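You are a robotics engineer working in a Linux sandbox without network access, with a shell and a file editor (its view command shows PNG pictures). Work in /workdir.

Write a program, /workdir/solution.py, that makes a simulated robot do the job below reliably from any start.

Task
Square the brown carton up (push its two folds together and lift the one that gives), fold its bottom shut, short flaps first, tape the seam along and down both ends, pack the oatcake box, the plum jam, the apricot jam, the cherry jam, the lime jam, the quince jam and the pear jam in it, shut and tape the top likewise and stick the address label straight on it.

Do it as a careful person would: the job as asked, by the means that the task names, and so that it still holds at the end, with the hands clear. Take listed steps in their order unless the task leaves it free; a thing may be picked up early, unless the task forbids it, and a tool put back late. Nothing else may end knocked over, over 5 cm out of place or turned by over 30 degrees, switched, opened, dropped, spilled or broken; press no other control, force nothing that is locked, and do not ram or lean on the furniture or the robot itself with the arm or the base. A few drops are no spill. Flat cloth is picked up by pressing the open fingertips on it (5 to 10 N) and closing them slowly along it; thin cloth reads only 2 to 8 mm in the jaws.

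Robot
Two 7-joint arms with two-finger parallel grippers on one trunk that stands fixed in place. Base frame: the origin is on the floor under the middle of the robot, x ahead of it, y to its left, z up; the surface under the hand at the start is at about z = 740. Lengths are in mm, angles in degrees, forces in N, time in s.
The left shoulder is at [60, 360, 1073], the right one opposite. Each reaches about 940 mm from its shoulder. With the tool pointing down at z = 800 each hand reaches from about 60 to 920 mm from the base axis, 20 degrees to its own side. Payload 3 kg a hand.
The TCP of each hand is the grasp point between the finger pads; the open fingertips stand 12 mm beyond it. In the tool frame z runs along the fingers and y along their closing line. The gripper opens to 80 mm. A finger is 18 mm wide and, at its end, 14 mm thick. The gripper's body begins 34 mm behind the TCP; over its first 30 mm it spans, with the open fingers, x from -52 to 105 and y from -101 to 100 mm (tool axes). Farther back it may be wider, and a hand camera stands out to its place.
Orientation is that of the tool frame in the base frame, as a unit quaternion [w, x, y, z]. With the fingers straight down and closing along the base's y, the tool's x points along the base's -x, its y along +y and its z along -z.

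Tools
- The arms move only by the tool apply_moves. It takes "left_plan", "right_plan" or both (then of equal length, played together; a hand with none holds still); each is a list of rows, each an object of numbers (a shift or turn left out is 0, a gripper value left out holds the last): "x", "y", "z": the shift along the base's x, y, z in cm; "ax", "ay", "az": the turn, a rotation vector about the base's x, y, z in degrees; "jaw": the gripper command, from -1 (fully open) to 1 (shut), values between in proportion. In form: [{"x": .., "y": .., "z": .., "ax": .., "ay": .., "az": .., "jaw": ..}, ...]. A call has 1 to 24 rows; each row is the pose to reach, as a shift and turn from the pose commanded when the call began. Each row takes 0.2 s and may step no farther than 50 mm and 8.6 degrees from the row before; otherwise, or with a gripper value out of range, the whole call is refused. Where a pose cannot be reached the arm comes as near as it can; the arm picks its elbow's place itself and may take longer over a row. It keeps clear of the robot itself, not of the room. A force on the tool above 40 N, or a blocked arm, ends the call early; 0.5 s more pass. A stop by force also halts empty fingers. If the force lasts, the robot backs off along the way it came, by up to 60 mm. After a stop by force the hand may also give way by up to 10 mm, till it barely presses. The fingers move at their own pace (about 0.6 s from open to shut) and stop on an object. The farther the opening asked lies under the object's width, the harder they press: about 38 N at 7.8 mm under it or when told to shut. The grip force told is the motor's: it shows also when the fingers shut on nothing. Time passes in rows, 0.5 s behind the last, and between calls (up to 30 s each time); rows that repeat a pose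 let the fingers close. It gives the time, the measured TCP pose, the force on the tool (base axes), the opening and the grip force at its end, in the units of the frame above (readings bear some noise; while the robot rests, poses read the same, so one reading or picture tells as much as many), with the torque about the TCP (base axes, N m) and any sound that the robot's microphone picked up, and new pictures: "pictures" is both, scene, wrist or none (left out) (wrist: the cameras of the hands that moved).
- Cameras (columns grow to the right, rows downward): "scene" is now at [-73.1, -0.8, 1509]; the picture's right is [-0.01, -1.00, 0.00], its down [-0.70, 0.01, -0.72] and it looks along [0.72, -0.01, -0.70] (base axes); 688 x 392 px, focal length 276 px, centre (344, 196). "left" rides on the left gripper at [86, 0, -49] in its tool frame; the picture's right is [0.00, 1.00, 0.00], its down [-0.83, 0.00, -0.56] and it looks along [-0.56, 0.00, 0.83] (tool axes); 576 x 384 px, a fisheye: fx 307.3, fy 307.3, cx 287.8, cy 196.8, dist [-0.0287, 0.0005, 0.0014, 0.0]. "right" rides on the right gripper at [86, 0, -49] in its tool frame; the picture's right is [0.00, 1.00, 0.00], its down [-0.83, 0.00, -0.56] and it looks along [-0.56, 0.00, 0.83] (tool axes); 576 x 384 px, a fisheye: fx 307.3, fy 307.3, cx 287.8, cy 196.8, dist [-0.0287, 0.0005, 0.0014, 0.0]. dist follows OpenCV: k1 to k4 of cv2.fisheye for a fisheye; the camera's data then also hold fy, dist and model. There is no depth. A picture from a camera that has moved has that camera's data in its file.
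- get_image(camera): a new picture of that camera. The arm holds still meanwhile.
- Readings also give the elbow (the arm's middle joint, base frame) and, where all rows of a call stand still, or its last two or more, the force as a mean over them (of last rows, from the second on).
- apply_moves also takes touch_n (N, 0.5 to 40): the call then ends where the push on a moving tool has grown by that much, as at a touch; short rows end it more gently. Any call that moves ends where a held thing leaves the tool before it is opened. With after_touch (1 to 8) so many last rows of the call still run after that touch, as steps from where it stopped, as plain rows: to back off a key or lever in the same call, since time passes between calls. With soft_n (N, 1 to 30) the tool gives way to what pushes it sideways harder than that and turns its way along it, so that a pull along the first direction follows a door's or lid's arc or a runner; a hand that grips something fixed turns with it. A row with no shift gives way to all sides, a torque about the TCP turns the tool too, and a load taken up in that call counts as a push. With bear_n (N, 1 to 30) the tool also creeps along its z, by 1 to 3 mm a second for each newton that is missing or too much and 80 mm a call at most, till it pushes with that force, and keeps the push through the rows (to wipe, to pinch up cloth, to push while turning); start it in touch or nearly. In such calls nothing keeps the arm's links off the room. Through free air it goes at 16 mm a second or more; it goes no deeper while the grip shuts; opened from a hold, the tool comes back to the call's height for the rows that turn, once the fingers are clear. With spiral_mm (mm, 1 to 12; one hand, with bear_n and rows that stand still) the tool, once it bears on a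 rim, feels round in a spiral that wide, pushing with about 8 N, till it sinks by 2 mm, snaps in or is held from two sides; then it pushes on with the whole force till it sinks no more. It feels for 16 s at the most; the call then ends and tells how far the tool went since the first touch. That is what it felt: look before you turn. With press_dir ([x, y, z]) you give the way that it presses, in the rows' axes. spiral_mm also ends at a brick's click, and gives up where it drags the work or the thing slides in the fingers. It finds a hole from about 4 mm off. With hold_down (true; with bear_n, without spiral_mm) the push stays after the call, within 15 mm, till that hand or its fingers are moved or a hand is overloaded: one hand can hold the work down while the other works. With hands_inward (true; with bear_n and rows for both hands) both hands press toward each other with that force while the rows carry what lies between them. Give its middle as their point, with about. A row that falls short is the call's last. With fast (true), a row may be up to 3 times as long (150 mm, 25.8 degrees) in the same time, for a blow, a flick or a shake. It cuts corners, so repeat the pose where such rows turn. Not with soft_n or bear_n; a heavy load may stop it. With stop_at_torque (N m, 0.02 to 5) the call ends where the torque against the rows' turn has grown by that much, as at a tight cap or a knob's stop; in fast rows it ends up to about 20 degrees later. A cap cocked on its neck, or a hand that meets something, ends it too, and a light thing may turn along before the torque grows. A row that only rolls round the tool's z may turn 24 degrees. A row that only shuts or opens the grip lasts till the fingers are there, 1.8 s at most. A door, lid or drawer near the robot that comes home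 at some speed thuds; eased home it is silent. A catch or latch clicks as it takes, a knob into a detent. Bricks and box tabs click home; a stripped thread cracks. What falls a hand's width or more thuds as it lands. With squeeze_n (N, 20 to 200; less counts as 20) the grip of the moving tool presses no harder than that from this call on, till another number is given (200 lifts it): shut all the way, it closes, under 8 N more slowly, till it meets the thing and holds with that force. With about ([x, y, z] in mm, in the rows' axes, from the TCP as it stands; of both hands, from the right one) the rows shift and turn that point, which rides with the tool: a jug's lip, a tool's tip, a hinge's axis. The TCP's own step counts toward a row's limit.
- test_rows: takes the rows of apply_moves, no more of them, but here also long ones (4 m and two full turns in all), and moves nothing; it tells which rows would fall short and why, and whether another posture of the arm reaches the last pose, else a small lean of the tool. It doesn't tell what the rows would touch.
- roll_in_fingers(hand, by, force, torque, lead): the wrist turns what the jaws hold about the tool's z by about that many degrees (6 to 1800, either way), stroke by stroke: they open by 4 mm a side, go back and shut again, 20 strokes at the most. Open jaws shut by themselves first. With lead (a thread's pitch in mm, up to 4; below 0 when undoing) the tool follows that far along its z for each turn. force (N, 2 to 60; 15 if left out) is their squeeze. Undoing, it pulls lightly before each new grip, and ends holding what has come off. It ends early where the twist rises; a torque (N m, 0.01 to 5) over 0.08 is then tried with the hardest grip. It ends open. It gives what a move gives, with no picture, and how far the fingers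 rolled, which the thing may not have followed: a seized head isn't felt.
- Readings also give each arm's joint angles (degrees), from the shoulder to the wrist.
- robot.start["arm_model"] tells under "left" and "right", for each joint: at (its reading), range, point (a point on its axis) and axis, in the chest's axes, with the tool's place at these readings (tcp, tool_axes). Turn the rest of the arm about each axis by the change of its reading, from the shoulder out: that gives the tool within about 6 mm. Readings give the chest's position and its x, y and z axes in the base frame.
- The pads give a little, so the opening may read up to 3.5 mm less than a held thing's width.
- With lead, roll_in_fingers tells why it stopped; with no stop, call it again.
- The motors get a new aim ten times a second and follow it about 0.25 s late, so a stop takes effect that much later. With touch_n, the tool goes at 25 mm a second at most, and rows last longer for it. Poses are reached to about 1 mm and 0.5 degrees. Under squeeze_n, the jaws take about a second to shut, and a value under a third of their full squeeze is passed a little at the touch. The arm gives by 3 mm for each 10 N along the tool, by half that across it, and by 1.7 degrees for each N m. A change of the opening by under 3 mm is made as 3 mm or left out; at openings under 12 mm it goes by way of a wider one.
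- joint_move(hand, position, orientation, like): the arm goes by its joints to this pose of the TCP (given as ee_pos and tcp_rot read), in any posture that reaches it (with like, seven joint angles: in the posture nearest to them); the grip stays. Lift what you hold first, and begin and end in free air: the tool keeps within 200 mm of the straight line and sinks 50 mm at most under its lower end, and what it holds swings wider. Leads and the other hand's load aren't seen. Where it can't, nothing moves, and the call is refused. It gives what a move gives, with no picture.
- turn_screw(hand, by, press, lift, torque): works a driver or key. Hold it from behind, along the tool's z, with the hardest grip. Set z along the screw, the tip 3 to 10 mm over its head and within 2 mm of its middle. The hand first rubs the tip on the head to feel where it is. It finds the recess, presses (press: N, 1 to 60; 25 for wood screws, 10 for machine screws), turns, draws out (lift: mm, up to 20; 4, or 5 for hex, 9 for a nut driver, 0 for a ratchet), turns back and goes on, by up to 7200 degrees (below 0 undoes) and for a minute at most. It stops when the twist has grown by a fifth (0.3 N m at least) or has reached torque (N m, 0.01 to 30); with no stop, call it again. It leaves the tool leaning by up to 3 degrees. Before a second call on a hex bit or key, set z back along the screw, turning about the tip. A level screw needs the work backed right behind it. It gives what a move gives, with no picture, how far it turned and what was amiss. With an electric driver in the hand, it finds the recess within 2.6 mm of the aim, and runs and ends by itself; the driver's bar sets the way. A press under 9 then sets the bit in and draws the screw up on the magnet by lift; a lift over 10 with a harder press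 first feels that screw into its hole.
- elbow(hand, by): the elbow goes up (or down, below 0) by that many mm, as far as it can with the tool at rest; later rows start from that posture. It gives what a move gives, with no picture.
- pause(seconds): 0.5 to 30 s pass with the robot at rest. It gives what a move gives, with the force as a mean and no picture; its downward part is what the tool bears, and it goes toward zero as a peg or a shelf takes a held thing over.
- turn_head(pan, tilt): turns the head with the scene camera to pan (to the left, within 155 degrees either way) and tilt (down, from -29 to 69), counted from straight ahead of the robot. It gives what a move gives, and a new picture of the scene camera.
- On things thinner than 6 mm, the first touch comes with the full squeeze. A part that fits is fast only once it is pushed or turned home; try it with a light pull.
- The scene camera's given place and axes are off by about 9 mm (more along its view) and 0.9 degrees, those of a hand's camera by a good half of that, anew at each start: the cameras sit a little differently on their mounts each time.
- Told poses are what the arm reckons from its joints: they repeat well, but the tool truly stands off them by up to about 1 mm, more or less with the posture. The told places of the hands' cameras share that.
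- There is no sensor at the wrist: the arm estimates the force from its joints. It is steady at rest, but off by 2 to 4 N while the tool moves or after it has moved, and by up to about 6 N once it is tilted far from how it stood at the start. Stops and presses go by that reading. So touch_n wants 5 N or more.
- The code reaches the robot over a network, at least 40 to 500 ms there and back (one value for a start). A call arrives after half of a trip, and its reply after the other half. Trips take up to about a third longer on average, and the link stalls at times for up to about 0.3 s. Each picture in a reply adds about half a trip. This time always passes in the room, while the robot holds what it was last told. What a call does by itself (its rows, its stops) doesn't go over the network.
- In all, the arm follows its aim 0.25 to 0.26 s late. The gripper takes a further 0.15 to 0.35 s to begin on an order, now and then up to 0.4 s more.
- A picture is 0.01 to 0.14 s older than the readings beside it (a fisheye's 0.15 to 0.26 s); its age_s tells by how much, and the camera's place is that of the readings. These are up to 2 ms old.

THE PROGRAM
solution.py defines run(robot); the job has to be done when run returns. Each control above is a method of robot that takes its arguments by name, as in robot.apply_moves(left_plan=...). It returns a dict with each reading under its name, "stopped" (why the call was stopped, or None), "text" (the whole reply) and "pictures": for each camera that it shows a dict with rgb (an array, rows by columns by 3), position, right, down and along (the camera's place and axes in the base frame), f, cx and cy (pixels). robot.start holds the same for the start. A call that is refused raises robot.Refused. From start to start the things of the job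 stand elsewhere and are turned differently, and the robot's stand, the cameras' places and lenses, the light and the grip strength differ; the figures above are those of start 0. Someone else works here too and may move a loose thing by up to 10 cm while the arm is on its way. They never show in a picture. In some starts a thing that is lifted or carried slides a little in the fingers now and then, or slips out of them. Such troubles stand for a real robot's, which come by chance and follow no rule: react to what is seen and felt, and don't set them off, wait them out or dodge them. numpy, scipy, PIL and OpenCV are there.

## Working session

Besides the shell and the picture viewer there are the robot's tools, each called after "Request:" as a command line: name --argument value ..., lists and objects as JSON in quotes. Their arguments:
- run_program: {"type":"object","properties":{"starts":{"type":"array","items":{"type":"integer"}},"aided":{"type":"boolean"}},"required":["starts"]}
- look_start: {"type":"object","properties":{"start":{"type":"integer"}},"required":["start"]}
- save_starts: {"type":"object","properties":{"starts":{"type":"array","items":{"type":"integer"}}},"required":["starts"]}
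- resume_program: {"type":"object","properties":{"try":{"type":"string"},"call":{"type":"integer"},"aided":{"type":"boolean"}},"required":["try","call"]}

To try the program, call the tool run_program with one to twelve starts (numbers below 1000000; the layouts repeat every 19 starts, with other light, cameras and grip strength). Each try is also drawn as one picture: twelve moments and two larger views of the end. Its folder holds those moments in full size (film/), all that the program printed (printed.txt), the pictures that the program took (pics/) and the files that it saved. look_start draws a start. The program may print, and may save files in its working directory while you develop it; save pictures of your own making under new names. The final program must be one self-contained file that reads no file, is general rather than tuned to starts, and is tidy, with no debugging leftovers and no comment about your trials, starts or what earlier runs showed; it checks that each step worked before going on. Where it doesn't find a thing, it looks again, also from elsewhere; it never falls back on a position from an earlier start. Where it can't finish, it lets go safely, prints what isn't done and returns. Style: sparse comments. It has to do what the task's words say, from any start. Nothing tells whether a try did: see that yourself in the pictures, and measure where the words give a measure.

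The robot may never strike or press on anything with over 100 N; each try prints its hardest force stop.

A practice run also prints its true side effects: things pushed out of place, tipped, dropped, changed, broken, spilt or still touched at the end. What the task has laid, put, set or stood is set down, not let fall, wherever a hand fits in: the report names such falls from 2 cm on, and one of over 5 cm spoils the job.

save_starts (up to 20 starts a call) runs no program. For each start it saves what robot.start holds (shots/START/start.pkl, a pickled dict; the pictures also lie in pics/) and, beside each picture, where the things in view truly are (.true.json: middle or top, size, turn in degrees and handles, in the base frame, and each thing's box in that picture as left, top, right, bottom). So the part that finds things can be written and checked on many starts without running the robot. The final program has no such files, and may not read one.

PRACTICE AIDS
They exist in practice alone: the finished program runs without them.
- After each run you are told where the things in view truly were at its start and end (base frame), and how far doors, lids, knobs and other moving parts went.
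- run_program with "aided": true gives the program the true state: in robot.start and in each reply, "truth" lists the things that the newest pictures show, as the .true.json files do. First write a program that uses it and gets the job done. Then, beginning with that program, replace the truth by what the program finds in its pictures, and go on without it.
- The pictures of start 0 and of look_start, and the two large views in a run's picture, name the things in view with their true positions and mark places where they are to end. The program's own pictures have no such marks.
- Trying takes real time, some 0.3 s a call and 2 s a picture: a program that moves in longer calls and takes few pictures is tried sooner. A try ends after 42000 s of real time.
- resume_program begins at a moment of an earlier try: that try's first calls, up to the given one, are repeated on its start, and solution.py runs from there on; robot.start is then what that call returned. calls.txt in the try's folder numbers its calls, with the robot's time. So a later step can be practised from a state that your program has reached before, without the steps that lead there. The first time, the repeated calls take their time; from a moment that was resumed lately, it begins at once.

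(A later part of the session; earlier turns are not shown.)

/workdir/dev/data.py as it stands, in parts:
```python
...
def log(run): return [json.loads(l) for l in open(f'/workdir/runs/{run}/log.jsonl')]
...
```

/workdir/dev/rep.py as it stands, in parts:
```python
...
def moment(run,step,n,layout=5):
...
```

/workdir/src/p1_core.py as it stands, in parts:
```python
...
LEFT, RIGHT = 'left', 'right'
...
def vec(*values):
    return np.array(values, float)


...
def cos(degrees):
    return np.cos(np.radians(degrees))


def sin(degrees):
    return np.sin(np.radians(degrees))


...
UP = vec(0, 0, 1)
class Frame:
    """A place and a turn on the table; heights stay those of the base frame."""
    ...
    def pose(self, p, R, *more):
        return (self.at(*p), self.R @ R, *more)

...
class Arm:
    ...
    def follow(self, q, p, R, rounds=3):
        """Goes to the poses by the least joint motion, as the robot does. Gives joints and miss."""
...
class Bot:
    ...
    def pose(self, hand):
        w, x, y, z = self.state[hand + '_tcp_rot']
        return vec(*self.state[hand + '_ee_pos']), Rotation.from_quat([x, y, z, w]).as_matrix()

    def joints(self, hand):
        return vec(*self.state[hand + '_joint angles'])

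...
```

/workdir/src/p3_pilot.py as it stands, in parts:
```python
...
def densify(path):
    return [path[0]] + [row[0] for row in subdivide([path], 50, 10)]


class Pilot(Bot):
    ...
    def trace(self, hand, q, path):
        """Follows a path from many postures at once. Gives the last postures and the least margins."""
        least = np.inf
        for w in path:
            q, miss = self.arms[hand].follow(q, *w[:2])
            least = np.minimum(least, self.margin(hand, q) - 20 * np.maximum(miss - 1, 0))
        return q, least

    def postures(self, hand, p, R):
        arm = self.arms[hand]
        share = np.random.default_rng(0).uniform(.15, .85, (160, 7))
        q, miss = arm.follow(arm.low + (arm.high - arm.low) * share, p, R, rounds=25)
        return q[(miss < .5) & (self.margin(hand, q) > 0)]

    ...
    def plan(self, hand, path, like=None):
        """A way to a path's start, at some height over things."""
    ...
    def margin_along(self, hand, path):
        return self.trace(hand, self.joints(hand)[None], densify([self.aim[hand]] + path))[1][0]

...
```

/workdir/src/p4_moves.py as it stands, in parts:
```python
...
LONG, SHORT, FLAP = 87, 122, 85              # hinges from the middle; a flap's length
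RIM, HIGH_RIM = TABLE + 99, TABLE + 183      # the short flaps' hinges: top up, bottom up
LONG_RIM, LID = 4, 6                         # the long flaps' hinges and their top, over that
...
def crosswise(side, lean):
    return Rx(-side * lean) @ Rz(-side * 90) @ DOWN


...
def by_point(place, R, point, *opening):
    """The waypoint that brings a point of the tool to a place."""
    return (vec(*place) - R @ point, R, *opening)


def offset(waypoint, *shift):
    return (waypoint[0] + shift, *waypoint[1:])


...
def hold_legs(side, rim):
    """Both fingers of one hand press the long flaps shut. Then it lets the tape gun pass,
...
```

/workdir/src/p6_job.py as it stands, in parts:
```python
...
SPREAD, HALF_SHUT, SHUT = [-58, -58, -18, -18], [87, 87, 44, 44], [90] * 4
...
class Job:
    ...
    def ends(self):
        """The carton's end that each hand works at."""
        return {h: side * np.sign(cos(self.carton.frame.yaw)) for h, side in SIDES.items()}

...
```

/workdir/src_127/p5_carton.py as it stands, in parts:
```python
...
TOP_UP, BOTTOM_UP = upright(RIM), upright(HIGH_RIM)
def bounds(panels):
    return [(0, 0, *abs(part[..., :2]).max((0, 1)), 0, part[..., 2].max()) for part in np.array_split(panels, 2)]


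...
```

```bash
cd /workdir; python3 dev/lg.py 138_start100 700 722 | cut -c1-330; cat src/p4_moves.py | sed -n 1,225p | grep -n "def hold_legs" -A22; cat dev/fake.py
```

```text
700 apply set_out:807>change_posture:836>play:249 l[651 337 1085]F[4 1 -1]w0 r[674 102 1219]F[2 0 -7]w22 
701 apply travel:2240>travel:797>play:249 l[651 337 1085]F[4 1 -1]w0 r[674 102 1219]F[1 0 -7]w22 
701 MARGIN right 1 run_tape>handle>get_ready
702 apply handle:1555>get_ready:1876>play:249 l[758 217 1085]F[2 1 -2]w0 r[674 102 1220]F[2 1 -6]w22 
703 apply handle:1555>get_ready:1877>play:249 l[684 151 1085]F[4 3 -4]w0 r[674 102 1219]F[1 1 -4]w22 
704 apply handle:1555>get_ready:1878>play:249 l[574 308 1085]F[2 1 -1]w0 r[674 102 1219]F[2 1 -6]w22 
705 apply handle:1555>get_ready:1880>play:249 l[575 308 1085]F[3 1 -3]w0 r[793 29 1078]F[3 0 -6]w22 
706 apply set_out:807>change_posture:836>play:249 l[560 284 994]F[2 -1 -2]w0 r[793 29 1079]F[1 0 -6]w22 
707 apply set_out:807>change_posture:836>play:249 l[585 271 967]F[0 1 -1]w0 r[793 29 1079]F[1 0 -6]w22 
708 apply set_out:807>change_posture:841>play:249 l[586 271 967]F[0 1 -1]w80 r[793 29 1079]F[1 0 -6]w22 
709 joint set_out:807>change_posture:845>reposture:307 l[586 271 967]F[0 1 -1]w80 r[793 29 1079]F[1 0 -6]w22 
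710 apply travel:2240>travel:797>play:249 l[584 271 966]F[0 0 -2]w80 r[793 29 1079]F[1 0 -6]w22 
711 apply set_out:807>change_posture:836>play:249 l[584 271 966]F[0 0 -2]w80 r[793 29 1079]F[1 0 -6]w22 
712 apply set_out:807>change_posture:841>play:249 l[584 271 966]F[0 0 -2]w80 r[793 29 1079]F[1 0 -6]w22 
713 joint set_out:807>change_posture:845>reposture:307 l[585 271 966]F[0 1 -2]w80 r[793 29 1079]F[1 0 -6]w22 
714 apply travel:2240>travel:797>play:249 l[585 272 967]F[2 0 -2]w80 r[793 29 1079]F[1 0 -6]w22 
715 apply set_out:807>change_posture:836>play:249 l[585 272 967]F[2 0 -2]w80 r[793 29 1079]F[1 0 -6]w22 
716 apply set_out:807>change_posture:841>play:249 l[585 272 967]F[2 0 -2]w80 r[793 29 1079]F[1 0 -6]w22 
717 joint set_out:807>change_posture:845>reposture:307 l[585 272 967]F[2 1 -2]w80 r[793 29 1079]F[1 0 -6]w22 
718 apply travel:2240>travel:797>play:249 l[585 272 967]F[2 1 -2]w80 r[793 29 1079]F[1 0 -6]w22 
718 FAIL <lambda>:2026>tape:2126>tape:1849>run_tape:1885>begin:1728>travel:2240>travel:802>require:36 NoWay('the arm takes no safe posture')
719 get_i   
720 get_i   
142:def hold_legs(side, rim):
143-    """Both fingers of one hand press the long flaps shut. Then it lets the tape gun pass,
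144-    and steadies the carton on the taped end."""
145-    top = rim + LID
146-
147-    def at(angle):
148-        x, z = LONG - 67 * sin(angle) + 2 * cos(angle), 67 * cos(angle) + 2 * sin(angle)
149-        return by_point((0, side * 70, rim + LONG_RIM + z), crosswise(side, 28), (9, 0, 12), min(80, 2 * x))
150-
151-    shut, R = [at(a) for a in range(45, 91, 5)], crosswise(side, 2)
152-    stay, over = by_point((25, -side * 45, top), R, (9, 0, 12)), (vec(-35, side * 45, top + 290), R)
153-    aside = (vec(-45, side * 410, top + 300), R)
154-    return ([offset(shut[0], 0, 0, 60), offset(shut[0], 0, 0, 8)], shut + [offset(shut[-1], 0, 0, -d) for d in (2, 4)],
155-            [offset(shut[-1], 0, 0, 8)],
156-            [(*offset(shut[-1], 0, side * 30, 48)[:2], 80), (vec(-15, side * 270, top + 150), crosswise(side, 20)), aside],
157-            [over, offset(stay, -25, side * 15, 175)], [offset(stay, 0, 0, 20)], [offset(stay, 0, 0, -4)],
158-            [offset(stay, -10, side * 8, 120), over], [offset(aside, 0, side * 30, 20)])
159-
160-
161-def spread_short_legs(side):
162-    R, hinge = crosswise(side, 8), vec(0, side * SHORT, RIM + 2)
163-    fold = [on_flap(hinge, vec(0, side, 0), a, np.interp(a, (0, 30, 90), (68, 66, 62)), R, 60) for a in np.linspace(0, 115, 18)]
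164-    return ([offset(fold[0], 0, -side * 12, 110), offset(fold[0], 0, -side * 12, 0)], fold,
# offline kinematic dry run of the whole job on a saved layout
from lib import *
import sys,traceback
class Refused(Exception): pass
class FakeRobot:
    Refused=Refused
    def __init__(s,n):
        s.start=pickle.load(open(f'/workdir/shots/{n}/start.pkl','rb')); s.st={k:v for k,v in s.start.items() if k!='pictures'}
        ch=vec(*s.start['chest position']); s.arms={h:Arm(s.start['arm_model'][h],ch) for h in SIDES}
        s.q={h:vec(*s.st[h+'_joint angles'])[None] for h in SIDES}; s.aim={}
        for h in SIDES:
            w,x,y,z=s.st[h+'_tcp_rot']; s.aim[h]=vec(*s.st[h+'_ee_pos']),Rotation.from_quat([x,y,z,w]).as_matrix()
        s.t=0; s.n=0; s.job=None; s.minw={h:0 for h in SIDES}; s.warn=[]
    def out(s,text=''):
        for h in SIDES:
            p,R=s.aim[h]; x,y,z,w=Rotation.from_matrix(R).as_quat()
            s.st[h+'_ee_pos']=list(p); s.st[h+'_tcp_rot']=[w,x,y,z]; s.st[h+'_joint angles']=list(s.q[h][0])
        s.st['left_contact_force']=[0,15,9]; s.st['right_contact_force']=[0,-15,0]
        s.n+=1; return {**s.st,'text':text,'stopped':None,'pictures':{}}
    def where(s): return '>'.join(f'{x.name}:{x.lineno}' for x in traceback.extract_stack() if ('p6_' in x.filename or x.name=='travel' and 'p3_' in x.filename) and x.name not in('<lambda>','<genexpr>','handle','errand','begin'))
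    def apply_moves(s,left_plan=None,right_plan=None,**o):
        text=''; plans={h:p for h,p in ((LEFT,left_plan),(RIGHT,right_plan)) if p}; base=dict(s.aim); n=len(next(iter(plans.values()))); assert 1<=n<=24
        for i in range(n):
            for h,plan in plans.items():
                r=plan[i]; p=base[h][0]+10*vec(r['x'],r['y'],r['z']); R=turn(vec(r['ax'],r['ay'],r['az']))@base[h][1]
                assert norm(p-s.aim[h][0])<50.01 and norm(rotvec(R@s.aim[h][1].T))<8.61,'row too long'
                s.q[h],miss=s.arms[h].follow(s.q[h],p,R,4); s.aim[h]=p,R
                if miss[0]>8: s.warn.append(f'miss {miss[0]:.0f} {h} {s.where()}')
                m=s.job.bot.margin(h,s.q[h])[0]
                if m<0: s.warn.append(f'links {m:.0f} {why(s.job.bot,h,s.q[h][0],None)[0]} {h} {s.where()}')
                s.st[h+'_gripper_width']=max(40*(1-r['jaw']),s.minw[h] if r['jaw']>.99 else 0)
            P={h:s.aim[h][0]+hand_points(s.st[h+'_gripper_width'])@s.aim[h][1].T for h in SIDES}
            d=np.linalg.norm(P[LEFT][:,None]-P[RIGHT],axis=2).min()
            if d<12: s.warn.append(f'hands {d:.0f} {s.where()}')
            g=arms_gap(s.arms,{h:s.q[h][0] for h in SIDES},s.job.bot.load[RIGHT]) if os.environ.get('A') else (99,)
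            if g[0]<0 and g[1:]!=(7,7): s.warn.append(f'arms {g[0]:.0f} seg{g[1]}{g[2]} {s.where()}')
            for h in plans:
                for t in s.job.bot.things:
                    if t is not s.job.carton and t is not s.target and t.gap(P[h]).min()<3: s.warn.append(f'near {t.name} {t.gap(P[h]).min():.0f} {h} {s.where()}')
        s.t+=.2*n+.8; return s.out(text)
    refuse=lambda *a:False
    def joint_move(s,hand,position,orientation,like):
        if s.refuse(hand,position,like): raise Refused('no')
        if norm(s.aim[hand][0]-position)>330: s.warn.append(f'longJM {norm(s.aim[hand][0]-position):.0f} {hand} {s.where()}')
        w,x,y,z=orientation; s.aim[hand]=vec(*position),Rotation.from_quat([x,y,z,w]).as_matrix()
        s.q[hand],_=s.arms[hand].follow(vec(*like)[None],*s.aim[hand],10); s.t+=5; s.jm=getattr(s,'jm',0)+1; return s.out()
    def elbow(s,hand,by):
        s.warn.append('elbow '+s.where()); arm=s.arms[hand]; q=s.q[hand]; z=lambda q:arm.forward(q)[2][0,3,2]; z0=z(q)
        for _ in range(200):
            tcp,_,P,X=arm.forward(q); Jt=np.concatenate([np.cross(X,tcp[:,None]-P),X*300],2)[0]; n=np.linalg.svd(Jt.T)[2][-1]
            c=[arm.follow(q+k*n,*s.aim[hand]) for k in (2,-2)]; c=[a for a,m in c if m[0]<.5 and np.minimum(a-arm.low,arm.high-a).min()>2]
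            c=max(c,key=z,default=q)
            if z(c)<z(q)+.05 or z(q)>z0+by: break
            q=c
        s.q[hand]=q; return s.out()
    def pause(s,seconds): s.t+=seconds; return s.out()
    target=None
def layout(n):
    T={}
    for f in glob.glob(f'/workdir/shots/{n}/pics/*.true.json'):
        for t in json.load(open(f))['things']: T[t['name']]=t
    return T
exec(open('/workdir/dev/fakejob.py').read())
def dry(n,last=99):
    r=FakeRobot(n); job=(FakeSide if n==5 else FakeJob)(r); r.job=job; job.n=n; res=[]
    for i,(name,step) in enumerate(job.steps()):
        if i>last: break
        t=time.time()
        try: step()
        except Exception as e:
            res.append(f"FAIL {name} {'>'.join(f'{x.name}:{x.lineno}' for x in traceback.extract_tb(e.__traceback__)[1:])} {e}"); break
    seen={}
    for w in [w for w in r.warn if not(w.startswith('hands') and int(w.split()[1])>=5)]: k=' '.join(x for x in w.split() if not x.lstrip('-').isdigit()); num=lambda w:next((int(x) for x in w.split() if x.lstrip('-').isdigit()),0)*(-1 if w.startswith('miss') else 1); seen[k]=min(seen.get(k,w),w,key=num)
    return f"{n}: t={r.t:.0f} calls={r.n} jm={getattr(r,'jm',0)} moved={getattr(job,'puts',0)} "+'\n    '.join(res+list(seen.values())[:int(os.environ.get('N',8))])
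if __name__=='__main__':
    from multiprocessing import Pool
    ns=list(map(int,sys.argv[1:])) or range(19)
    with Pool(min(len(ns),os.cpu_count())) as p:
        for o in p.imap(dry,ns): print(o,flush=True)
```

```bash
cd /workdir/dev; grep -n "def why" -A14 lib.py lib0.py fakejob.py | head -30; cat ../src/p1_core.py | sed -n 110,312p; python3 - <<'E'
import json
for run in '138_start100','138_start138','138_start62','138_start119':
    print(run)
    for x in map(json.loads,open(f'/workdir/runs/{run}/log.jsonl')):
        if 'left_joint angles' in x and (700<x['n']<720 if run.endswith('100') else False): print(x['n'],x['left_joint angles'],x['left_elbow'],x.get('args',{}).get('like'))
E
```

```text
fakejob.py:36:def why(b,hand,q,skip):
fakejob.py-37-    P,r=b.arms[hand].links(q[None]); o={'slack%d'%np.minimum(q-b.arms[hand].low,b.arms[hand].high-q).argmin():3*b.arms[hand].slack(q[None])[0],'trunk':np.hypot(P[0,:,0],P[0,:,1]).min()-190,'table':(P[0,:,2]-TABLE-r).min(),'wall':((b.half_width+15-abs(b.table.local(P)[0,:,1]))-r).min()}
fakejob.py-38-    for t in [t for t in b.things if t is not skip]: g=t.gap(P)[0]-r; o[t.name+str(g.argmin())]=g.min()
fakejob.py-39-    k=min(o,key=o.get); return k,round(o[k])
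fakejob.py-40-def explain(b,hand,path,skip=None):
fakejob.py-41-    m,_,top,entry,_,Q=b.plan(hand,path,None); onward=densify([entry]+path); Q=b.postures(hand,*entry[:2]); o=f'{hand} plan {m:.0f} from {b.aim[hand][0]} q {b.joints(hand)} entry {entry[0]} room {b.room_along(hand,[top]+swing(hand,top,entry)):.0f} n={len(Q)}'
fakejob.py-42-    if len(Q):
fakejob.py-43-        M=b.trace(hand,Q,onward)[1]; q=Q[M.argmax()]; o+=f' best {M.max():.0f} {q}'; w=[]
fakejob.py-44-        for i,x in enumerate(onward): q,miss=b.arms[hand].follow(q[None],*x[:2]); q=q[0]; w.append((why(b,hand,q,skip)[::-1],i,round(miss[0])))
fakejob.py-45-        o+=f' {min(w)} of {len(onward)} miss {max(x[2] for x in w)}'
fakejob.py-46-    return o
fakejob.py-47-_travel=Pilot.travel
fakejob.py-48-def travel(b,paths,frame=BASE,like=None,detour=False,skip=None):
fakejob.py-49-    try: return _travel(b,paths,frame,like,detour)
fakejob.py-50-    except Trouble as e:
    def points(self, P):
        return self.origin + P @ self.R.T

    def local(self, P):
        return (P - self.origin) @ self.R

    def pose(self, p, R, *more):
        return (self.at(*p), self.R @ R, *more)

    def moved(self, x, y, yaw=0):
        return Frame(*self.at(x, y, 0)[:2], self.yaw + yaw)

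    def distance(self, other):
        return norm(self.origin - other.origin)


BASE = Frame(0, 0, 0)


# ---------------------------------------------------------------- arms

class Arm:
    """Kinematics of one arm, for many postures at once."""

    def __init__(self, model, chest):
        self.zero = vec(*model['at'])
        self.low, self.high = np.array(model['range']).T
        self.points = np.array(model['point']) + chest
        self.axes = np.array([unit(a) for a in model['axis']])
        self.tcp = vec(*model['tcp']) + chest
        self.R = Rotation.from_matrix(np.array(model['tool_axes']).T).as_matrix()

    def forward(self, q):
        R, t = np.tile(np.eye(3), (len(q), 1, 1)), np.zeros((len(q), 3))
        points, axes = [], []
        for point, axis, angle in zip(self.points, self.axes, (q - self.zero).T):
            points.append(R @ point + t)
            axes.append(R @ axis)
            R = R @ turn(angle[:, None] * axis)
            t = points[-1] - R @ point
        return R @ self.tcp + t, R @ self.R, np.stack(points, 1), np.stack(axes, 1)

    def follow(self, q, p, R, rounds=3):
        """Goes to the poses by the least joint motion, as the robot does. Gives joints and miss."""
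        for i in range(rounds + 1):
            tcp, now, points, axes = self.forward(q)
            error = np.c_[p - tcp, np.radians(rotvec(R @ now.transpose(0, 2, 1))) * 300]
            if i == rounds:
                return q, np.linalg.norm(error, axis=1)
            Jt = np.radians(np.concatenate([np.cross(axes, tcp[:, None] - points), axes * 300], 2))
            for _ in range(2):
                step = (Jt @ np.linalg.solve(Jt.transpose(0, 2, 1) @ Jt + .05 * np.eye(6), error[..., None]))[..., 0]
                Jt = Jt * ~((q <= self.low) & (step < 0) | (q >= self.high) & (step > 0))[..., None]
            step *= np.minimum(1, 15 / (abs(step).max(1, keepdims=True) + 1e-9))
            q = np.clip(q + step, self.low, self.high)

    def slack(self, q):
        """Degrees to the nearest joint limit. A stretched elbow counts as one,
        and nearly so does a wound-up shoulder with its axes in line, since it may then wind on."""
        wound = np.maximum(np.maximum(95 - abs(q[:, 0]), abs(q[:, 1]) - 8), 2)
        return np.min([np.minimum(q - self.low, self.high - q).min(1), q[:, 3] - 32, wound], 0)

    def links(self, q):
        """Balls round elbow and wrist: their middles and radii."""
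        tcp, R, P, X = self.forward(q)
        bend = P[:, 4] + 384 * X[:, 4] * np.sign(((P[:, 3] - P[:, 4]) * X[:, 4]).sum(1))[:, None]
        return (np.stack([P[:, 2], bend, P[:, 3] + 60 * X[:, 3], P[:, 3] - 60 * X[:, 3],
                          P[:, 4] + 65 * X[:, 5], P[:, 4] - 65 * X[:, 5], tcp - 240 * R[..., 2]], 1),
                vec(75, 75, 72, 72, 60, 60, 58))


SHOULDERS = {h: vec(60, side * 360, 1073) for h, side in SIDES.items()}


def middle_yaw(hand, p):
    """The hand's yaw in the middle of its last joint's range."""
    return bearing(p - SHOULDERS[hand]) - 45 * SIDES[hand]


def lean_and_yaw(hand, p, R):
    axis = np.cross(-UP, R[:, 2])
    lean = axis / max(norm(axis), 1e-9) * np.degrees(np.arctan2(norm(axis), -R[2, 2]))
    return vec(*lean[:2], wrap(bearing(-(turn(-lean) @ R)[:, 0]), about=middle_yaw(hand, p)))


def swing(hand, start, end):
    """Poses from start to end that turn the wrist the way its last joint can go."""
    a, b = lean_and_yaw(hand, *start[:2]), lean_and_yaw(hand, *end[:2])
    count = int(max(norm(end[0] - start[0]) / 44, norm(b - a) / 7)) + 1
    share = np.arange(1, count + 1)[:, None] / count
    v = a + (b - a) * share
    return list(zip(start[0] + (end[0] - start[0]) * share, turn(v * (1, 1, 0)) @ turn(v * UP) @ DOWN))


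def subdivide(paths, step, degrees):
    """Cuts paths of waypoints (position, orientation[, opening]) into short rows that run together."""
    rows, last = [], [path[0] for path in paths]
    for stops in list(zip(*paths))[1:]:
        goals = [(*w, *old[len(w):]) for w, old in zip(stops, last)]
        moves = [(w[0] - old[0], rotvec(w[1] @ old[1].T)) for w, old in zip(goals, last)]
        count = int(max(max(norm(d) / step, norm(r) / degrees) for d, r in moves)) + 1
        for share in np.arange(1, count + 1) / count:
            rows.append([(old[0] + d * share, turn(r * share) @ old[1], *w[2:])
                         for old, (d, r), w in zip(last, moves, goals)])
        last = goals
    return rows


class Bot:
    """Moves the hands through waypoints."""

    def __init__(self, robot):
        self.robot, self.state = robot, robot.start
        self.aim = {h: self.pose(h) for h in SIDES}
        self.opening = {h: self.width(h) for h in SIDES}

    def pose(self, hand):
        w, x, y, z = self.state[hand + '_tcp_rot']
        return vec(*self.state[hand + '_ee_pos']), Rotation.from_quat([x, y, z, w]).as_matrix()

    def joints(self, hand):
        return vec(*self.state[hand + '_joint angles'])

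    def force(self, hand):
        return vec(*self.state[hand + '_contact_force'])

    def width(self, hand):
        return self.state[hand + '_gripper_width']

    def squeeze(self, hand):
        return self.state[hand + '_finger_force']

    def play(self, paths, frame=BASE, step=40, degrees=7, rest=0, **options):
        """Plays a path for each hand, together, and rests some rows at the end."""
        count = max(map(len, paths.values()))
        rows = subdivide([[(*self.aim[h], self.opening[h])] + [frame.pose(*w) for w in (path + path[-1:] * count)[:count]]
                          for h, path in paths.items()], step, degrees)
        rows += rows[-1:] * rest
        for part in np.array_split(np.arange(len(rows)), -(-len(rows) // 24)):
            self.send(dict(zip(paths, zip(*(rows[i] for i in part)))), options)

    def send(self, rows, options):
        for h in rows:
            p0, R0 = self.aim[h]
            options = {**options, h + '_plan': [
                dict(zip(('x', 'y', 'z', 'ax', 'ay', 'az', 'jaw'),
                         map(float, (*(p - p0) / 10, *rotvec(R @ R0.T), np.clip(1 - w / 40, -1, 1)))))
                for p, R, w in rows[h]]}
        self.state = self.robot.apply_moves(**options)
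        short = 'out of reach' in self.state['text']
        for h in rows:
            self.aim[h] = self.pose(h) if self.state['stopped'] or short else rows[h][-1][:2]
            self.opening[h] = rows[h][-1][2]
        self.check_stop()
        if short and max(norm(self.pose(h)[0] - rows[h][-1][0]) for h in rows) > 8:
            raise Stopped('a pose is out of reach')

    def rest(self):
        """Lets the arms come to rest in free air. A stop leaves their aim unsure; now it is where they stand."""
        self.state = self.robot.pause(seconds=.5)
        self.aim = {h: self.pose(h) for h in SIDES}

    def check_stop(self):
        why = self.state['stopped']
        if why:
            raise Slipped('a thing slipped out of the fingers') if 'left the tool' in why else Stopped(why.split(';')[0])

    def shift(self, shifts, frame=BASE, **options):
        """Moves hands by one or more offsets from where they are aimed."""
        self.play({h: [(self.aim[h][0] + frame.R @ d, self.aim[h][1]) for d in np.atleast_2d(ds)]
                   for h, ds in shifts.items()}, **options)

    def grip(self, hand, opening, **options):
        self.play({hand: [(*self.aim[hand], opening)]}, rest=1, **options)
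        return self.width(hand)

    def feel(self, hand, places, newtons=7):
        """Goes slowly to one or more places, and tells whether a touch ended the move."""
        try:
            self.play({hand: [(p, self.aim[hand][1]) for p in np.atleast_2d(places)]}, step=5, touch_n=newtons)
        except Stopped:
            return True
        return False

    def press(self, hands, push, newtons, stiffness, reach):
        """Creeps along each hand's way till push() reads this force. Gives the distance gone."""
        gone = 0
        for _ in range(6):
            step = np.clip((newtons - push()) / stiffness, max(-4, -reach - gone), min(4, reach - gone))
            if abs(newtons - push()) < max(2, newtons / 7) or abs(step) < .2:
                break
            self.shift({h: way * step for h, way in hands.items()}, step=3, rest=2)
            gone += step
        return gone

    def reposture(self, hand, p, R, like):
        x, y, z, w = Rotation.from_matrix(R).as_quat()
        self.state = self.robot.joint_move(hand=hand, position=[float(v) for v in p], like=[float(v) for v in like],
                                           orientation=[float(v) for v in (w, x, y, z)])
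        self.aim[hand] = self.pose(hand)
        self.check_stop()


138_start100
701 [-29.8, 0.6, 19.7, 132.4, 103.4, 58.7, 46.5] [144.2, 376.1, 1388.0] None
702 [-21.4, 18.8, 29.6, 110.3, 107.8, 39.4, 45.9] [233.1, 384.0, 1348.9] None
703 [-18.8, 8.4, 33.3, 122.5, 121.7, 38.3, 38.6] [183.1, 353.9, 1376.1] None
704 [-29.0, -13.3, 20.2, 147.1, 108.0, 61.7, 45.5] [76.1, 337.1, 1397.9] None
705 [-29.0, -13.2, 20.1, 147.1, 107.9, 61.7, 45.4] [77.1, 337.0, 1398.0] None
706 [-25.9, -6.0, 27.1, 142.9, 74.5, 42.1, -27.3] [113.0, 344.0, 1394.9] None
707 [-21.0, 0.7, 30.2, 140.2, 46.6, 24.1, -80.7] [145.0, 347.8, 1388.0] None
708 [-21.0, 0.8, 30.2, 140.1, 46.5, 24.2, -80.6] [145.0, 347.8, 1388.0] None
709 [-21.0, 0.8, 30.2, 140.1, 46.5, 24.2, -80.6] [145.0, 347.8, 1388.0] None
710 [-21.0, 0.6, 30.1, 140.2, 46.7, 24.5, -81.1] [145.0, 347.8, 1388.0] None
711 [-21.0, 0.6, 30.1, 140.2, 46.7, 24.5, -81.1] [145.0, 347.8, 1388.0] None
712 [-21.0, 0.6, 30.1, 140.2, 46.7, 24.5, -81.1] [145.0, 347.8, 1388.0] None
713 [-20.9, 0.8, 30.1, 140.1, 46.6, 24.2, -80.6] [145.0, 347.8, 1388.0] None
714 [-21.0, 0.6, 30.0, 140.1, 46.5, 24.6, -81.1] [145.0, 347.8, 1388.0] None
715 [-21.0, 0.7, 30.0, 140.1, 46.5, 24.6, -81.0] [145.0, 347.8, 1388.0] None
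716 [-21.0, 0.7, 30.0, 140.1, 46.5, 24.6, -81.0] [145.0, 347.8, 1388.0] None
717 [-20.9, 0.7, 30.1, 140.2, 46.5, 24.3, -80.5] [145.0, 347.8, 1388.0] None
718 [-20.9, 0.7, 30.1, 140.2, 46.5, 24.3, -80.5] [145.0, 347.8, 1388.0] None
138_start138
138_start62
138_start119
```

```bash
cd /workdir/dev; cat > t132.py <<'E'
from rep import *
r,job=moment('138_start100',11,718); b=job.bot
job.carton.frame=Frame(628.9,219.8,40.7); job.carton.blocks=bounds(TOP_UP(HALF_SHUT))
b.things.remove(job.gun)
f=job.carton.frame
path=[f.pose(*w) for w in sum(hold_legs(job.ends()[LEFT],RIM),[])]
print(b.joints(LEFT),b.margin_along(LEFT,path))
w=b.plan(LEFT,path); print(w.margin,w.plain,w.entry[0],len(w.arc),w.postures)
def tr(q,path):
    for x in path:
        q,miss=b.arms[LEFT].follow(q[None],*x[:2]); q=q[0]; print('  ',x[0].round(),q.round(),why(b,LEFT,q,None),round(miss[0],1))
tr(b.joints(LEFT),densify([b.aim[LEFT]]+path))
print(b.arms[LEFT].low,b.arms[LEFT].high)
Q=b.postures(LEFT,*w.entry[:2]); M=b.trace(LEFT,Q,densify([w.entry]+path))[1]
o=np.lexsort((Q[:,0],np.round(Q[:,4]/180)))
for q,m in zip(Q[o],M[o]): print(q.round(),round(m))
E
OMP_NUM_THREADS=1 python3 t132.py
```

```text
[-20.9   0.7  30.1 140.2  46.5  24.3 -80.5] -41.155091206843565
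40.10808839931707 -41.15509397797979 [584.8 271.1 966.6] 15 [[  5.9   0.6   3.3 140.2  47.1  24.3 -81.1]
 [ 11.    0.6  -1.8 140.1  47.2  24.4 -81.1]
 [ 13.5   0.6  -4.3 140.1  47.2  24.4 -81.2]
 [ 15.3   0.6  -6.1 140.1  47.3  24.4 -81.2]
 [ 15.8   0.6  -6.6 140.1  47.3  24.4 -81.2]]
   [585. 272. 967.] [-21.   1.  30. 140.  46.  24. -81.] ('slack3', 102) 0.0
   [585. 271. 967.] [-21.   1.  30. 140.  47.  24. -81.] ('slack3', 101) 0.0
   [585. 271. 941.] [-21.   5.  31. 140.  49.  20. -84.] ('slack3', 101) 0.0
   [585. 271. 915.] [-20.   9.  31. 140.  52.  17. -88.] ('slack3', 102) 0.0
   [585. 271. 907.] [-20.  10.  31. 140.  53.  15. -89.] ('slack3', 103) 0.0
   [585. 271. 902.] [-21.  11.  32. 140.  53.  15. -90.] ('slack3', 103) 0.0
   [585. 271. 898.] [-21.  12.  32. 140.  54.  14. -90.] ('slack3', 103) 0.0
   [585. 271. 893.] [-21.  13.  32. 139.  54.  14. -91.] ('slack3', 104) 0.0
   [585. 271. 888.] [-21.  13.  32. 139.  55.  13. -92.] ('slack3', 104) 0.0
   [585. 271. 883.] [-21.  14.  32. 139.  56.  12. -93.] ('flat carton4', 103) 0.0
   [585. 271. 877.] [-21.  15.  33. 139.  56.  11. -94.] ('flat carton4', 98) 0.0
   [585. 271. 871.] [-21.  16.  33. 139.  57.  11. -95.] ('flat carton4', 93) 0.0
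   [585. 271. 866.] [-21.  18.  33. 138.  58.  10. -96.] ('flat carton4', 89) 0.0
   [585. 271. 860.] [-22.  19.  34. 138.  58.   9. -97.] ('flat carton4', 84) 0.0
   [585. 271. 858.] [-22.  19.  34. 138.  59.   9. -98.] ('flat carton4', 82) 0.0
   [585. 271. 856.] [-22.  19.  34. 138.  59.   8. -98.] ('flat carton4', 80) 0.0
   [585. 271. 868.] [-21.  17.  33. 138.  57.  10. -96.] ('flat carton4', 90) 0.0
   [565. 294. 908.] [-24.   7.  33. 143.  57.  17. -94.] ('slack3', 93) 0.0
   [534. 324. 930.] [-27.  -2.  31. 148.  54.  24. -93.] ('slack3', 77) 0.0
   [503. 354. 951.] [-29. -11.  29. 153.  51.  31. -92.] ('slack3', 63) 0.0
   [472. 385. 973.] [-31. -20.  26. 156.  46.  38. -92.] ('slack3', 53) 0.0
   [441. 415. 995.] [-34. -28.  22. 159.  41.  45. -92.] ('trunk', 45) 0.0
   [ 419.  432. 1025.] [-37. -35.  21. 158.  34.  53. -89.] ('trunk', 22) 0.0
   [ 396.  449. 1055.] [-40. -40.  19. 157.  28.  61. -88.] ('trunk', 5) 0.0
   [ 373.  467. 1085.] [-42. -44.  17. 155.  22.  68. -88.] ('trunk', -8) 0.0
   [ 350.  484. 1115.] [-44. -47.  15. 152.  17.  74. -88.] ('trunk', -18) 0.0
   [ 327.  501. 1145.] [-47. -50.  13. 149.  12.  80. -89.] ('trunk', -25) 0.0
   [ 358.  468. 1144.] [-45. -48.  18. 148.  16.  79. -84.] ('trunk', -24) 0.0
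   [ 389.  434. 1142.] [-43. -45.  23. 145.  18.  78. -80.] ('trunk', -21) 0.0
   [ 420.  400. 1141.] [-42. -42.  28. 142.  21.  77. -75.] ('trunk', -17) 0.0
   [ 450.  366. 1140.] [-42. -38.  33. 138.  22.  75. -70.] ('trunk', -11) 0.0
   [ 481.  332. 1139.] [-42. -33.  38. 134.  22.  74. -65.] ('trunk', -3) 0.0
   [ 512.  299. 1137.] [-44. -28.  44. 129.  22.  72. -59.] ('trunk', 10) 0.0
   [ 542.  265. 1136.] [-46. -21.  50. 123.  19.  71. -53.] ('trunk', 29) 0.0
   [ 573.  231. 1135.] [-49. -13.  58. 117.  13.  69. -45.] ('trunk', 59) 0.0
   [ 600.  218. 1101.] [-52.  -1.  67. 115.   2.  64. -36.] ('trunk', 115) 0.0
   [ 627.  204. 1067.] [-49.  15.  68. 111. -15.  62. -24.] ('slack3', 139) 0.0
   [ 654.  191. 1032.] [-39.  25.  62. 107. -24.  61. -18.] ('slack3', 167) 0.0
   [661. 192. 994.] [-37.  29.  58. 108. -28.  58. -16.] ('slack3', 175) 0.0
   [668. 193. 955.] [-34.  33.  55. 107. -32.  55. -14.] ('slack1', 184) 0.0
   [676. 194. 916.] [-31.  37.  51. 107. -35.  52. -13.] ('flat carton4', 155) 0.0
   [683. 195. 877.] [-28.  42.  48. 105. -39.  49. -11.] ('flat carton4', 117) 0.0
   [683. 195. 853.] [-27.  44.  46. 105. -40.  47. -10.] ('flat carton4', 93) 0.0
   [679. 195. 895.] [-29.  39.  49. 106. -37.  50. -12.] ('flat carton4', 134) 0.0
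   [674. 195. 936.] [-32.  35.  53. 107. -33.  53. -14.] ('flat carton4', 175) 0.0
   [670. 195. 977.] [-35.  31.  56. 106. -30.  57. -15.] ('slack3', 181) 0.0
   [ 646.  204. 1017.] [-42.  24.  62. 111. -24.  58. -19.] ('slack3', 159) 0.0
   [ 622.  213. 1056.] [-52.  15.  70. 114. -15.  60. -24.] ('slack3', 129) 0.0
   [ 597.  222. 1096.] [-68.  -4.  80. 116.   6.  63. -39.] ('slack3', 82) 0.6
   [ 573.  231. 1135.] [-61. -19.  67. 116.  20.  71. -50.] ('trunk', 29) 0.0
   [ 540.  268. 1139.] [-54. -26.  56. 123.  24.  73. -58.] ('trunk', 3) 0.0
   [ 507.  304. 1142.] [-51. -33.  48. 129.  26.  75. -64.] ('trunk', -15) 0.0
   [ 474.  341. 1146.] [-49. -38.  41. 134.  26.  77. -69.] ('trunk', -26) 0.0
   [ 440.  378. 1150.] [-48. -42.  35. 138.  25.  79. -75.] ('trunk', -34) 0.0
   [ 407.  414. 1154.] [-49. -46.  30. 141.  23.  80. -80.] ('trunk', -38) 0.0
   [ 374.  451. 1157.] [-50. -48.  24. 144.  20.  82. -85.] ('trunk', -41) 0.0
   [ 341.  487. 1161.] [-51. -50.  19. 146.  16.  83. -91.] ('trunk', -41) 0.0
   [ 308.  524. 1165.] [-54. -50.  13. 146.  12.  84. -96.] ('trunk', -38) 0.0
[-164.  -99. -164.    6. -164.  -33. -209.] [164.  99. 164. 174. 164. 179. 119.]
[-82.  99.  97. 136. -93.  73.   4.] -135
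[ 98. -99. -83. 136. -93.  73.   4.] -135
[ 98. -99. -83. 136. -93.  73.   4.] -135
[ 98. -99. -83. 136. -93.  73.   4.] -135
[ 98. -99. -83. 136. -93.  73.   4.] -135
[-120.   -1.  129.  140.   48.   25.  -82.] -62
[-108.   -1.  117.  140.   49.   25.  -82.] -62
[-101.   -2.  110.  140.   50.   26.  -83.] -62
[-91.  -5. 100. 139.  54.  28. -85.] -62
[-85. -21.  92. 137.  70.  40. -94.] -82
[-85. -24.  91. 137.  73.  44. -95.] -83
[-84.  61.  89. 137. -70.  41.  -1.] -138
[-84.  74.  91. 136. -79.  52.   3.] -123
[-84.  45.  86. 139. -54.  28. -10.] -121
[-83.  37.  85. 141. -41.  22. -18.] -112
[-83.  87.  94. 136. -87.  63.   4.] -133
[-83.  31.  86. 142. -28.  19. -27.] -100
[-83.  26.  86. 143. -17.  17. -35.] -85
[-82.  17.  89. 143.   9.  16. -54.] -62
[-81.  14.  89. 143.  18.  17. -61.] -62
[-81.  11.  89. 143.  25.  18. -65.] -62
[-77.   6.  87. 141.  37.  21. -74.] -62
[-57.   1.  66. 140.  45.  24. -80.] -252
[-56.   1.  65. 140.  45.  24. -80.] -190
[-53.   1.  62. 140.  45.  24. -80.] -134
[-48.   1.  58. 140.  46.  24. -80.] -82
[-48.   1.  57. 140.  46.  24. -80.] -82
[-48.   1.  57. 140.  46.  24. -80.] -82
[-46.   1.  55. 140.  46.  24. -80.] -81
[-44.   1.  53. 140.  46.  24. -80.] -79
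[-43.   1.  52. 140.  46.  24. -80.] -78
[-43.   1.  52. 140.  46.  24. -80.] -78
[-42.   1.  51. 140.  46.  24. -80.] -77
[-41.   1.  51. 140.  46.  24. -80.] -77
[-39.   1.  48. 140.  46.  24. -80.] -73
[-37.   1.  46. 140.  46.  24. -80.] -68
[-31.   1.  40. 140.  46.  24. -81.] -54
[-22.   1.  31. 140.  47.  24. -81.] -40
[-14.   1.  24. 140.  47.  24. -81.] -30
[-13.   1.  22. 140.  47.  24. -81.] -24
[ -8.   1.  17. 140.  47.  24. -81.] -9
[ -8.   1.  17. 140.  47.  24. -81.] -8
[ -6.   1.  16. 140.  47.  24. -81.] -3
[ -6.   1.  15. 140.  47.  24. -81.] -2
[ -5.   1.  14. 140.  47.  24. -81.] 2
[ -3.   1.  12. 140.  47.  24. -81.] 10
[ -0.   1.  10. 140.  47.  24. -81.] 18
[  0.   1.   9. 140.  47.  24. -81.] 20
[  1.   1.   8. 140.  47.  24. -81.] 24
[  2.   1.   8. 140.  47.  24. -81.] 25
[  6.   1.   3. 140.  47.  24. -81.] 40
[ 11.   1.  -2. 140.  47.  24. -81.] 41
[ 13.   1.  -4. 140.  47.  24. -81.] 40
[ 15.   1.  -6. 140.  47.  24. -81.] 40
[ 16.   1.  -7. 140.  47.  24. -81.] 40
[ 17.   1.  -7. 140.  47.  24. -81.] 40
[ 25.   1. -16. 140.  47.  24. -81.] 39
[ 29.   1. -20. 140.  48.  25. -81.] 39
[ 31.   1. -22. 140.  48.  25. -81.] 33
[ 32.   1. -22. 140.  48.  25. -81.] 33
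[ 35.   1. -26. 140.  48.  25. -81.] 26
[ 37.   1. -28. 140.  48.  25. -81.] 22
[ 37.   1. -28. 140.  48.  25. -81.] 21
[ 39.   1. -30. 140.  48.  25. -81.] 17
[ 41.   1. -32. 140.  48.  25. -82.] 14
[ 42.   1. -33. 140.  48.  25. -82.] 13
[ 43.   1. -34. 140.  48.  25. -82.] 11
[ 44.   1. -35. 140.  48.  25. -82.] 10
[ 45.   1. -36. 140.  48.  25. -82.] 7
[ 46.   1. -37. 140.  48.  25. -82.] 6
[ 49.   1. -39. 140.  48.  25. -82.] 2
[ 55.   1. -46. 140.  48.  25. -82.] -7
[ 56.   1. -47. 140.  48.  25. -82.] -8
[ 59.   1. -50. 140.  48.  25. -82.] -11
[ 62.   1. -53. 140.  48.  25. -82.] -14
[ 64.   1. -54. 140.  49.  25. -82.] -15
[ 68.   1. -58. 140.  49.  25. -82.] -17
[ 71.   1. -62. 140.  49.  25. -82.] -19
[ 73.   1. -64. 140.  49.  25. -82.] -20
[ 73.   2. -64. 140.  49.  25. -82.] -20
[ 74.   2. -65. 140.  49.  25. -83.] -20
[ 81.   2. -72. 140.  50.  26. -83.] -21
[ 86.   3. -77. 140.  52.  27. -84.] -21
[ 87.   4. -78. 139.  52.  27. -84.] -21
[ 93.  10. -85. 138.  60.  32. -89.] -21
[ 96. -68. -90. 137. -75.  47.   1.] -124
[ 96. -52. -93. 138. -61.  33.  -5.] -124
[ 96. -45. -94. 139. -53.  27. -10.] -121
[ 96. -44. -94. 139. -53.  27. -10.] -121
[ 96. -81. -87. 136. -84.  58.   4.] -128
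[ 96. -38. -95. 141. -44.  23. -16.] -115
[ 97. -36. -95. 141. -39.  21. -20.] -110
[ 97. -32. -94. 142. -31.  19. -25.] -102
[ 97. -90. -85. 136. -88.  66.   4.] -134
[ 97. -29. -94. 143. -24.  18. -30.] -94
[ 97. -29. -94. 143. -23.  18. -31.] -94
[ 97. -27. -94. 143. -19.  17. -33.] -88
[ 97. -23. -93. 143.  -8.  16. -41.] -72
[ 97. -23. -93. 143.  -8.  16. -42.] -71
[ 97. -22. -92. 143.  -6.  16. -43.] -67
[ 97. -21. -92. 143.  -3.  16. -46.] -62
[ 97. -21. -92. 143.  -2.  16. -46.] -61
[ 98. -20. -92. 143.   2.  16. -49.] -57
[ 98. -19. -92. 143.   3.  16. -50.] -56
[ 98. -17. -91. 143.   9.  16. -54.] -48
[101.  -7. -92. 142.  34.  20. -72.] -25
[102.  -6. -93. 141.  36.  21. -74.] -25
[103.  -5. -94. 141.  38.  21. -75.] -25
[ 120.   -2. -111.  140.   45.   23.  -80.] -21
[ 140.   -1. -131.  140.   46.   24.  -80.] -75
[ 150.   -1. -141.  140.   46.   24.  -81.] -50
[ 164.   -1. -155.  140.   47.   24.  -81.] -308
[ 164.   -1. -155.  140.   47.   24.  -81.] -308
```

```bash
cd /workdir; grep -n "joint_move\|def __getattr__\|log.jsonl" -A3 src/dbg.py | head -60; sed -n 705,720p runs/138_start100/calls.txt | cut -c1-420; python3 - <<'E'
import json
x=[x for x in map(json.loads,open('/workdir/runs/138_start100/log.jsonl')) if x['n']==709]
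print(x)
E
```

```text
5:    def __init__(s,r,n=0): s.r=r; s.start=r.start; s.Refused=r.Refused; s.n=n; s.tag=''; s.truth={}; s.T={}; s.log=open('log.jsonl','w')
6-    def say(s,*a):
7-        s.log.write(json.dumps(dict(call='say',n=s.n,tag=s.tag,text=' '.join(map(str,a))))+'\n'); s.log.flush()
8:    def __getattr__(s,name):
9-        f=getattr(s.r,name)
10-        def call(**k):
11-            try: out=f(**k)
705 1540.6 s apply_moves
706 1545.1 s apply_moves
707 1548.9 s apply_moves
708 1550.3 s apply_moves
709 1552.2 s joint_move
710 1553.2 s apply_moves
711 1557.4 s apply_moves
712 1558.2 s apply_moves
713 1559.8 s joint_move
714 1560.8 s apply_moves
715 1564.9 s apply_moves
716 1565.7 s apply_moves
717 1567.3 s joint_move
718 1568.3 s apply_moves
719 1568.6 s get_image
720 1568.8 s get_image
[{'stopped': None, 'time_s': 1552.2, 'left_ee_pos': [585.5, 271.3, 966.6], 'left_tcp_rot': [0.22, 0.403, 0.883, -0.101], 'left_contact_force': [0.2, 0.9, -1.3], 'left_wrist_torque': [-0.09, 0.02, 0.23], 'left_gripper_width': 80.0, 'left_finger_force': 0.1, 'left_joint angles': [-21.0, 0.8, 30.2, 140.1, 46.5, 24.2, -80.6], 'left_elbow': [145.0, 347.8, 1388.0], 'right_ee_pos': [793.1, 29.4, 1078.9], 'right_tcp_rot': [-0.319, 0.789, 0.196, 0.487], 'right_contact_force': [0.8, 0.4, -5.8], 'right_wrist_torque': [0.11, -0.1, -0.34], 'right_gripper_width': 22.0, 'right_finger_force': 38.6, 'right_joint angles': [0.1, 55.9, 30.7, 57.7, -122.8, -19.2, -70.6], 'right_elbow': [361.0, -318.0, 1190.7], 'chest position': [0.1, -0.2, 1073.1], 'chest axes': [[1.0, 0.0, -0.0001], [0.0, 1.0, 0.0], [0.0001, 0.0, 1.0]], 'head pan, tilt': [29.5, 45.1], 'n': 709, 'call': 'joint_move', 'tag': 'taping the top', 'where': 'tape:2126>tape:1849>run_tape:1885>begin:1728>travel:2240>travel:795>set_out:807>change_posture:845>reposture:307',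 'note': ''}]
```

```bash
cd /workdir/dev; cat > t133.py <<'E'
from rep import *
r,job=moment('138_start100',11,718); b=job.bot
b.things.remove(job.gun)
def hl(side, rim, ax, ay):
    top = rim + LID
    def at(angle):
        x, z = LONG - 67 * sin(angle) + 2 * cos(angle), 67 * cos(angle) + 2 * sin(angle)
        return by_point((0, side * 70, rim + LONG_RIM + z), crosswise(side, 28), (9, 0, 12), min(80, 2 * x))
    shut, R = [at(a) for a in range(45, 91, 5)], crosswise(side, 2)
    stay, over = by_point((25, -side * 45, top), R, (9, 0, 12)), (vec(-35, side * 45, top + 290), R)
    aside = (vec(ax, side * ay, top + 300), R)
    return ([offset(shut[0], 0, 0, 60), offset(shut[0], 0, 0, 8)], shut + [offset(shut[-1], 0, 0, -d) for d in (2, 4)],
            [offset(shut[-1], 0, 0, 8)],
            [(*offset(shut[-1], 0, side * 30, 48)[:2], 80), (vec(ax+30, side * 270, top + 150), crosswise(side, 20)), aside],
            [over, offset(stay, -25, side * 15, 175)], [offset(stay, 0, 0, 20)], [offset(stay, 0, 0, -4)],
            [offset(stay, -10, side * 8, 120), over], [offset(aside, 0, side * 30, 20)])
for rim,sh in (RIM,TOP_UP),(HIGH_RIM,BOTTOM_UP):
  for f in Frame(628.9,219.8,40.7),job.taping:
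    job.carton.frame=f; job.carton.blocks=bounds(sh(HALF_SHUT))
    for ax,ay in (-45,410),(0,410),(45,410),(90,410),(130,410):
        path=[f.pose(*w) for w in sum(hl(1,rim,ax,ay),[])]
        Q=np.array([[a,.7,9-a,140,47,24,-81] for a in range(-50,70,10)],float)
        Q,_=b.arms[LEFT].follow(Q,path[0][0]*(1,1,0)+UP*966.6,path[0][1],10)
        print(rim,ax,ay,b.trace(LEFT,Q,densify([(path[0][0]*(1,1,0)+UP*966.6,path[0][1])]+path))[1].round())
print(Q[:,0].round())
E
OMP_NUM_THREADS=1 python3 t133.py; sed -n 95,141p ../src/p4_moves.py
```

```text
839.0 -45 410 [-82. -74. -51. -41. -15.  20.  41.  40.  36.  16.  -0. -12.]
839.0 0 410 [-64. -51. -45. -20.  11.  43.  62.  61.  45.  24.   9.  -2.]
839.0 45 410 [-49. -28. -91.   6.  37.  64.  79.  79.  56.  36.  20.   9.]
839.0 90 410 [-38.  -5.   6.  32.  60.  79.  79.  79.  70.  49.  33.  22.]
839.0 130 410 [-23.  16.  21.  53.  76.  79.  79.  79.  79.  67.  47.  34.]
839.0 -45 410 [-91. -83. -58. -43. -23.  13.  34.  33.  32.  15.  -1. -13.]
839.0 0 410 [ -72.  -62. -677.  -29.    0.   33.   55.   54.   43.   23.    7.   -4.]
839.0 45 410 [-59. -40. -98.  -7.  26.  55.  74.  73.  53.  32.  16.   5.]
839.0 90 410 [-48. -19. -66.  19.  50.  75.  79.  79.  64.  44.  28.  16.]
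839.0 130 410 [-40.  -0.  11.  41.  67.  79.  79.  79.  79.  58.  40.  28.]
923.0 -45 410 [-58. -45. -30. -16.  15.  49.  61.  42.  19.  -3. -17. -28.]
923.0 0 410 [-40. -26. -15.   3.  31.  60.  78.  59.  35.  14.  -1. -12.]
923.0 45 410 [-24.  -6.   1.  23.  49.  74.  84.  74.  52.  32.  17.   6.]
923.0 90 410 [-13. -97.  17.  43.  66.  85.  84.  84.  72.  53.  37.  26.]
923.0 130 410 [ -8. -12.  32.  58.  79.  85.  84.  84.  84.  74.  58.  47.]
923.0 -45 410 [ -65.  -51. -590.  -22.   11.   46.   55.   37.   14.   -7.  -21.  -32.]
923.0 0 410 [-47. -34. -78.  -6.  24.  55.  72.  54.  29.   9.  -6. -17.]
923.0 45 410 [-32. -16.  -5.  14.  41.  68.  82.  69.  46.  26.  11.   0.]
923.0 90 410 [-21.   1.   7.  33.  58.  81.  85.  85.  64.  45.  30.  19.]
923.0 130 410 [ -16. -393.   21.   48.   71.   85.   85.   85.   83.   64.   49.   38.]
[-49. -39. -29. -19.  -9.   1.  11.  21.  31.  41.  51.  61.]

def crease_short_legs(side, rim, first):
    """Folds a short flap in and past level, from the angle at which it stands."""
    R, hinge, way = lengthwise(side, 12), vec(10, side * SHORT, rim), vec(0, -side, 0)
    fold = [on_flap(hinge, way, a, np.interp(a, (0, 45, 90, 135), (58, 52, 36, 28)), R, 80, -side) for a in range(0, 106, 7)]
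    lead = [offset(fold[0], 0, side * (FLAP * sin(-a) + min(5, -a / 4)), FLAP * (cos(a) - 1)) for a in np.arange(first, 0, 8)]
    start = (lead + fold)[0]
    return ([offset(start, 0, side * 30, 130), offset(start, 0, side * 15, 0)], lead + fold,
            fold[-2:-9:-2] + [offset(fold[-8], 0, side * 40, 110)])


def tuck_legs(side, rim):
    """One finger keeps a short flap down while the other draws a long flap over it."""
    end, sunk = -side, 8 if rim == RIM else 10

    def at(y, z, roll, opening):
        R = level(side, end * roll, 20)
        point = (-9, -end * np.sign(R[0, 1]) * (opening / 2 + 14), 12)
        return by_point((end * 29, side * y, rim + z), R, point, opening)

    def astride(angle):
        reach, roll = 58 - .22 * angle, angle
        for _ in range(4):
            out = 2 + 11.5 * abs(sin(angle - roll))
            d = vec(LONG - 29 - reach * sin(angle) + out * cos(angle), 8 + reach * cos(angle) + out * sin(angle))
            span = np.sqrt(d @ d - 11.5 ** 2)
            roll = bearing(d) - bearing((span, 11.5))
        return at(95, -sunk, roll, span - 14)

    pinch = [at(95, -max(9, sunk), roll, 80) for roll in (18, 22, 26, 30, 34)]
    for angle in (0, 5, 10, 15, 20, 25, 30, 35, 40, 46, 52, 58, 64, 70, 76):
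        pinch += [(*pinch[-1][:2], astride(angle)[2]), astride(angle)]
    ease = [offset(w, 0, 0, 1.5 * i) for i, w in enumerate(pinch[-6:-19:-2], 1)]
    return ([at(165, 170, 15, 80), at(160, 32, 15, 80)],
            [at(140, 32, 15, 80), at(97, 30, 15, 80), at(96, 0, 15, 80), at(95, -10, 15, 80)], pinch, ease,
            [offset(ease[-1], 0, 0, 17), offset(ease[-1], 0, side * 45, 22)], [offset(ease[-1], 0, side * 70, 120)])


def crease_long_legs(side, rim, flap):
    end = -side * flap
    R, hinge = crosswise(side, 28), vec(end * LONG, side * 6, rim + LONG_RIM)
    fold = [on_flap(hinge, vec(-end, 0, 0), a, 62, R, 50, -end * np.sign(R[0, 1])) for a in range(5, 91, 5)]
    return ([offset(fold[0], 0, side * 90, 80), offset(fold[0], end * 4, side * 20, 45), offset(fold[0], end * 4, 0, 0)],
            fold, [offset(fold[-1], end * 8, 0, 22), offset(fold[-1], end * 28, 0, 50)],
            [offset(fold[-1], end * 30, side * 20, 80), offset(fold[-1], end * 30, side * 150, 130)])
```

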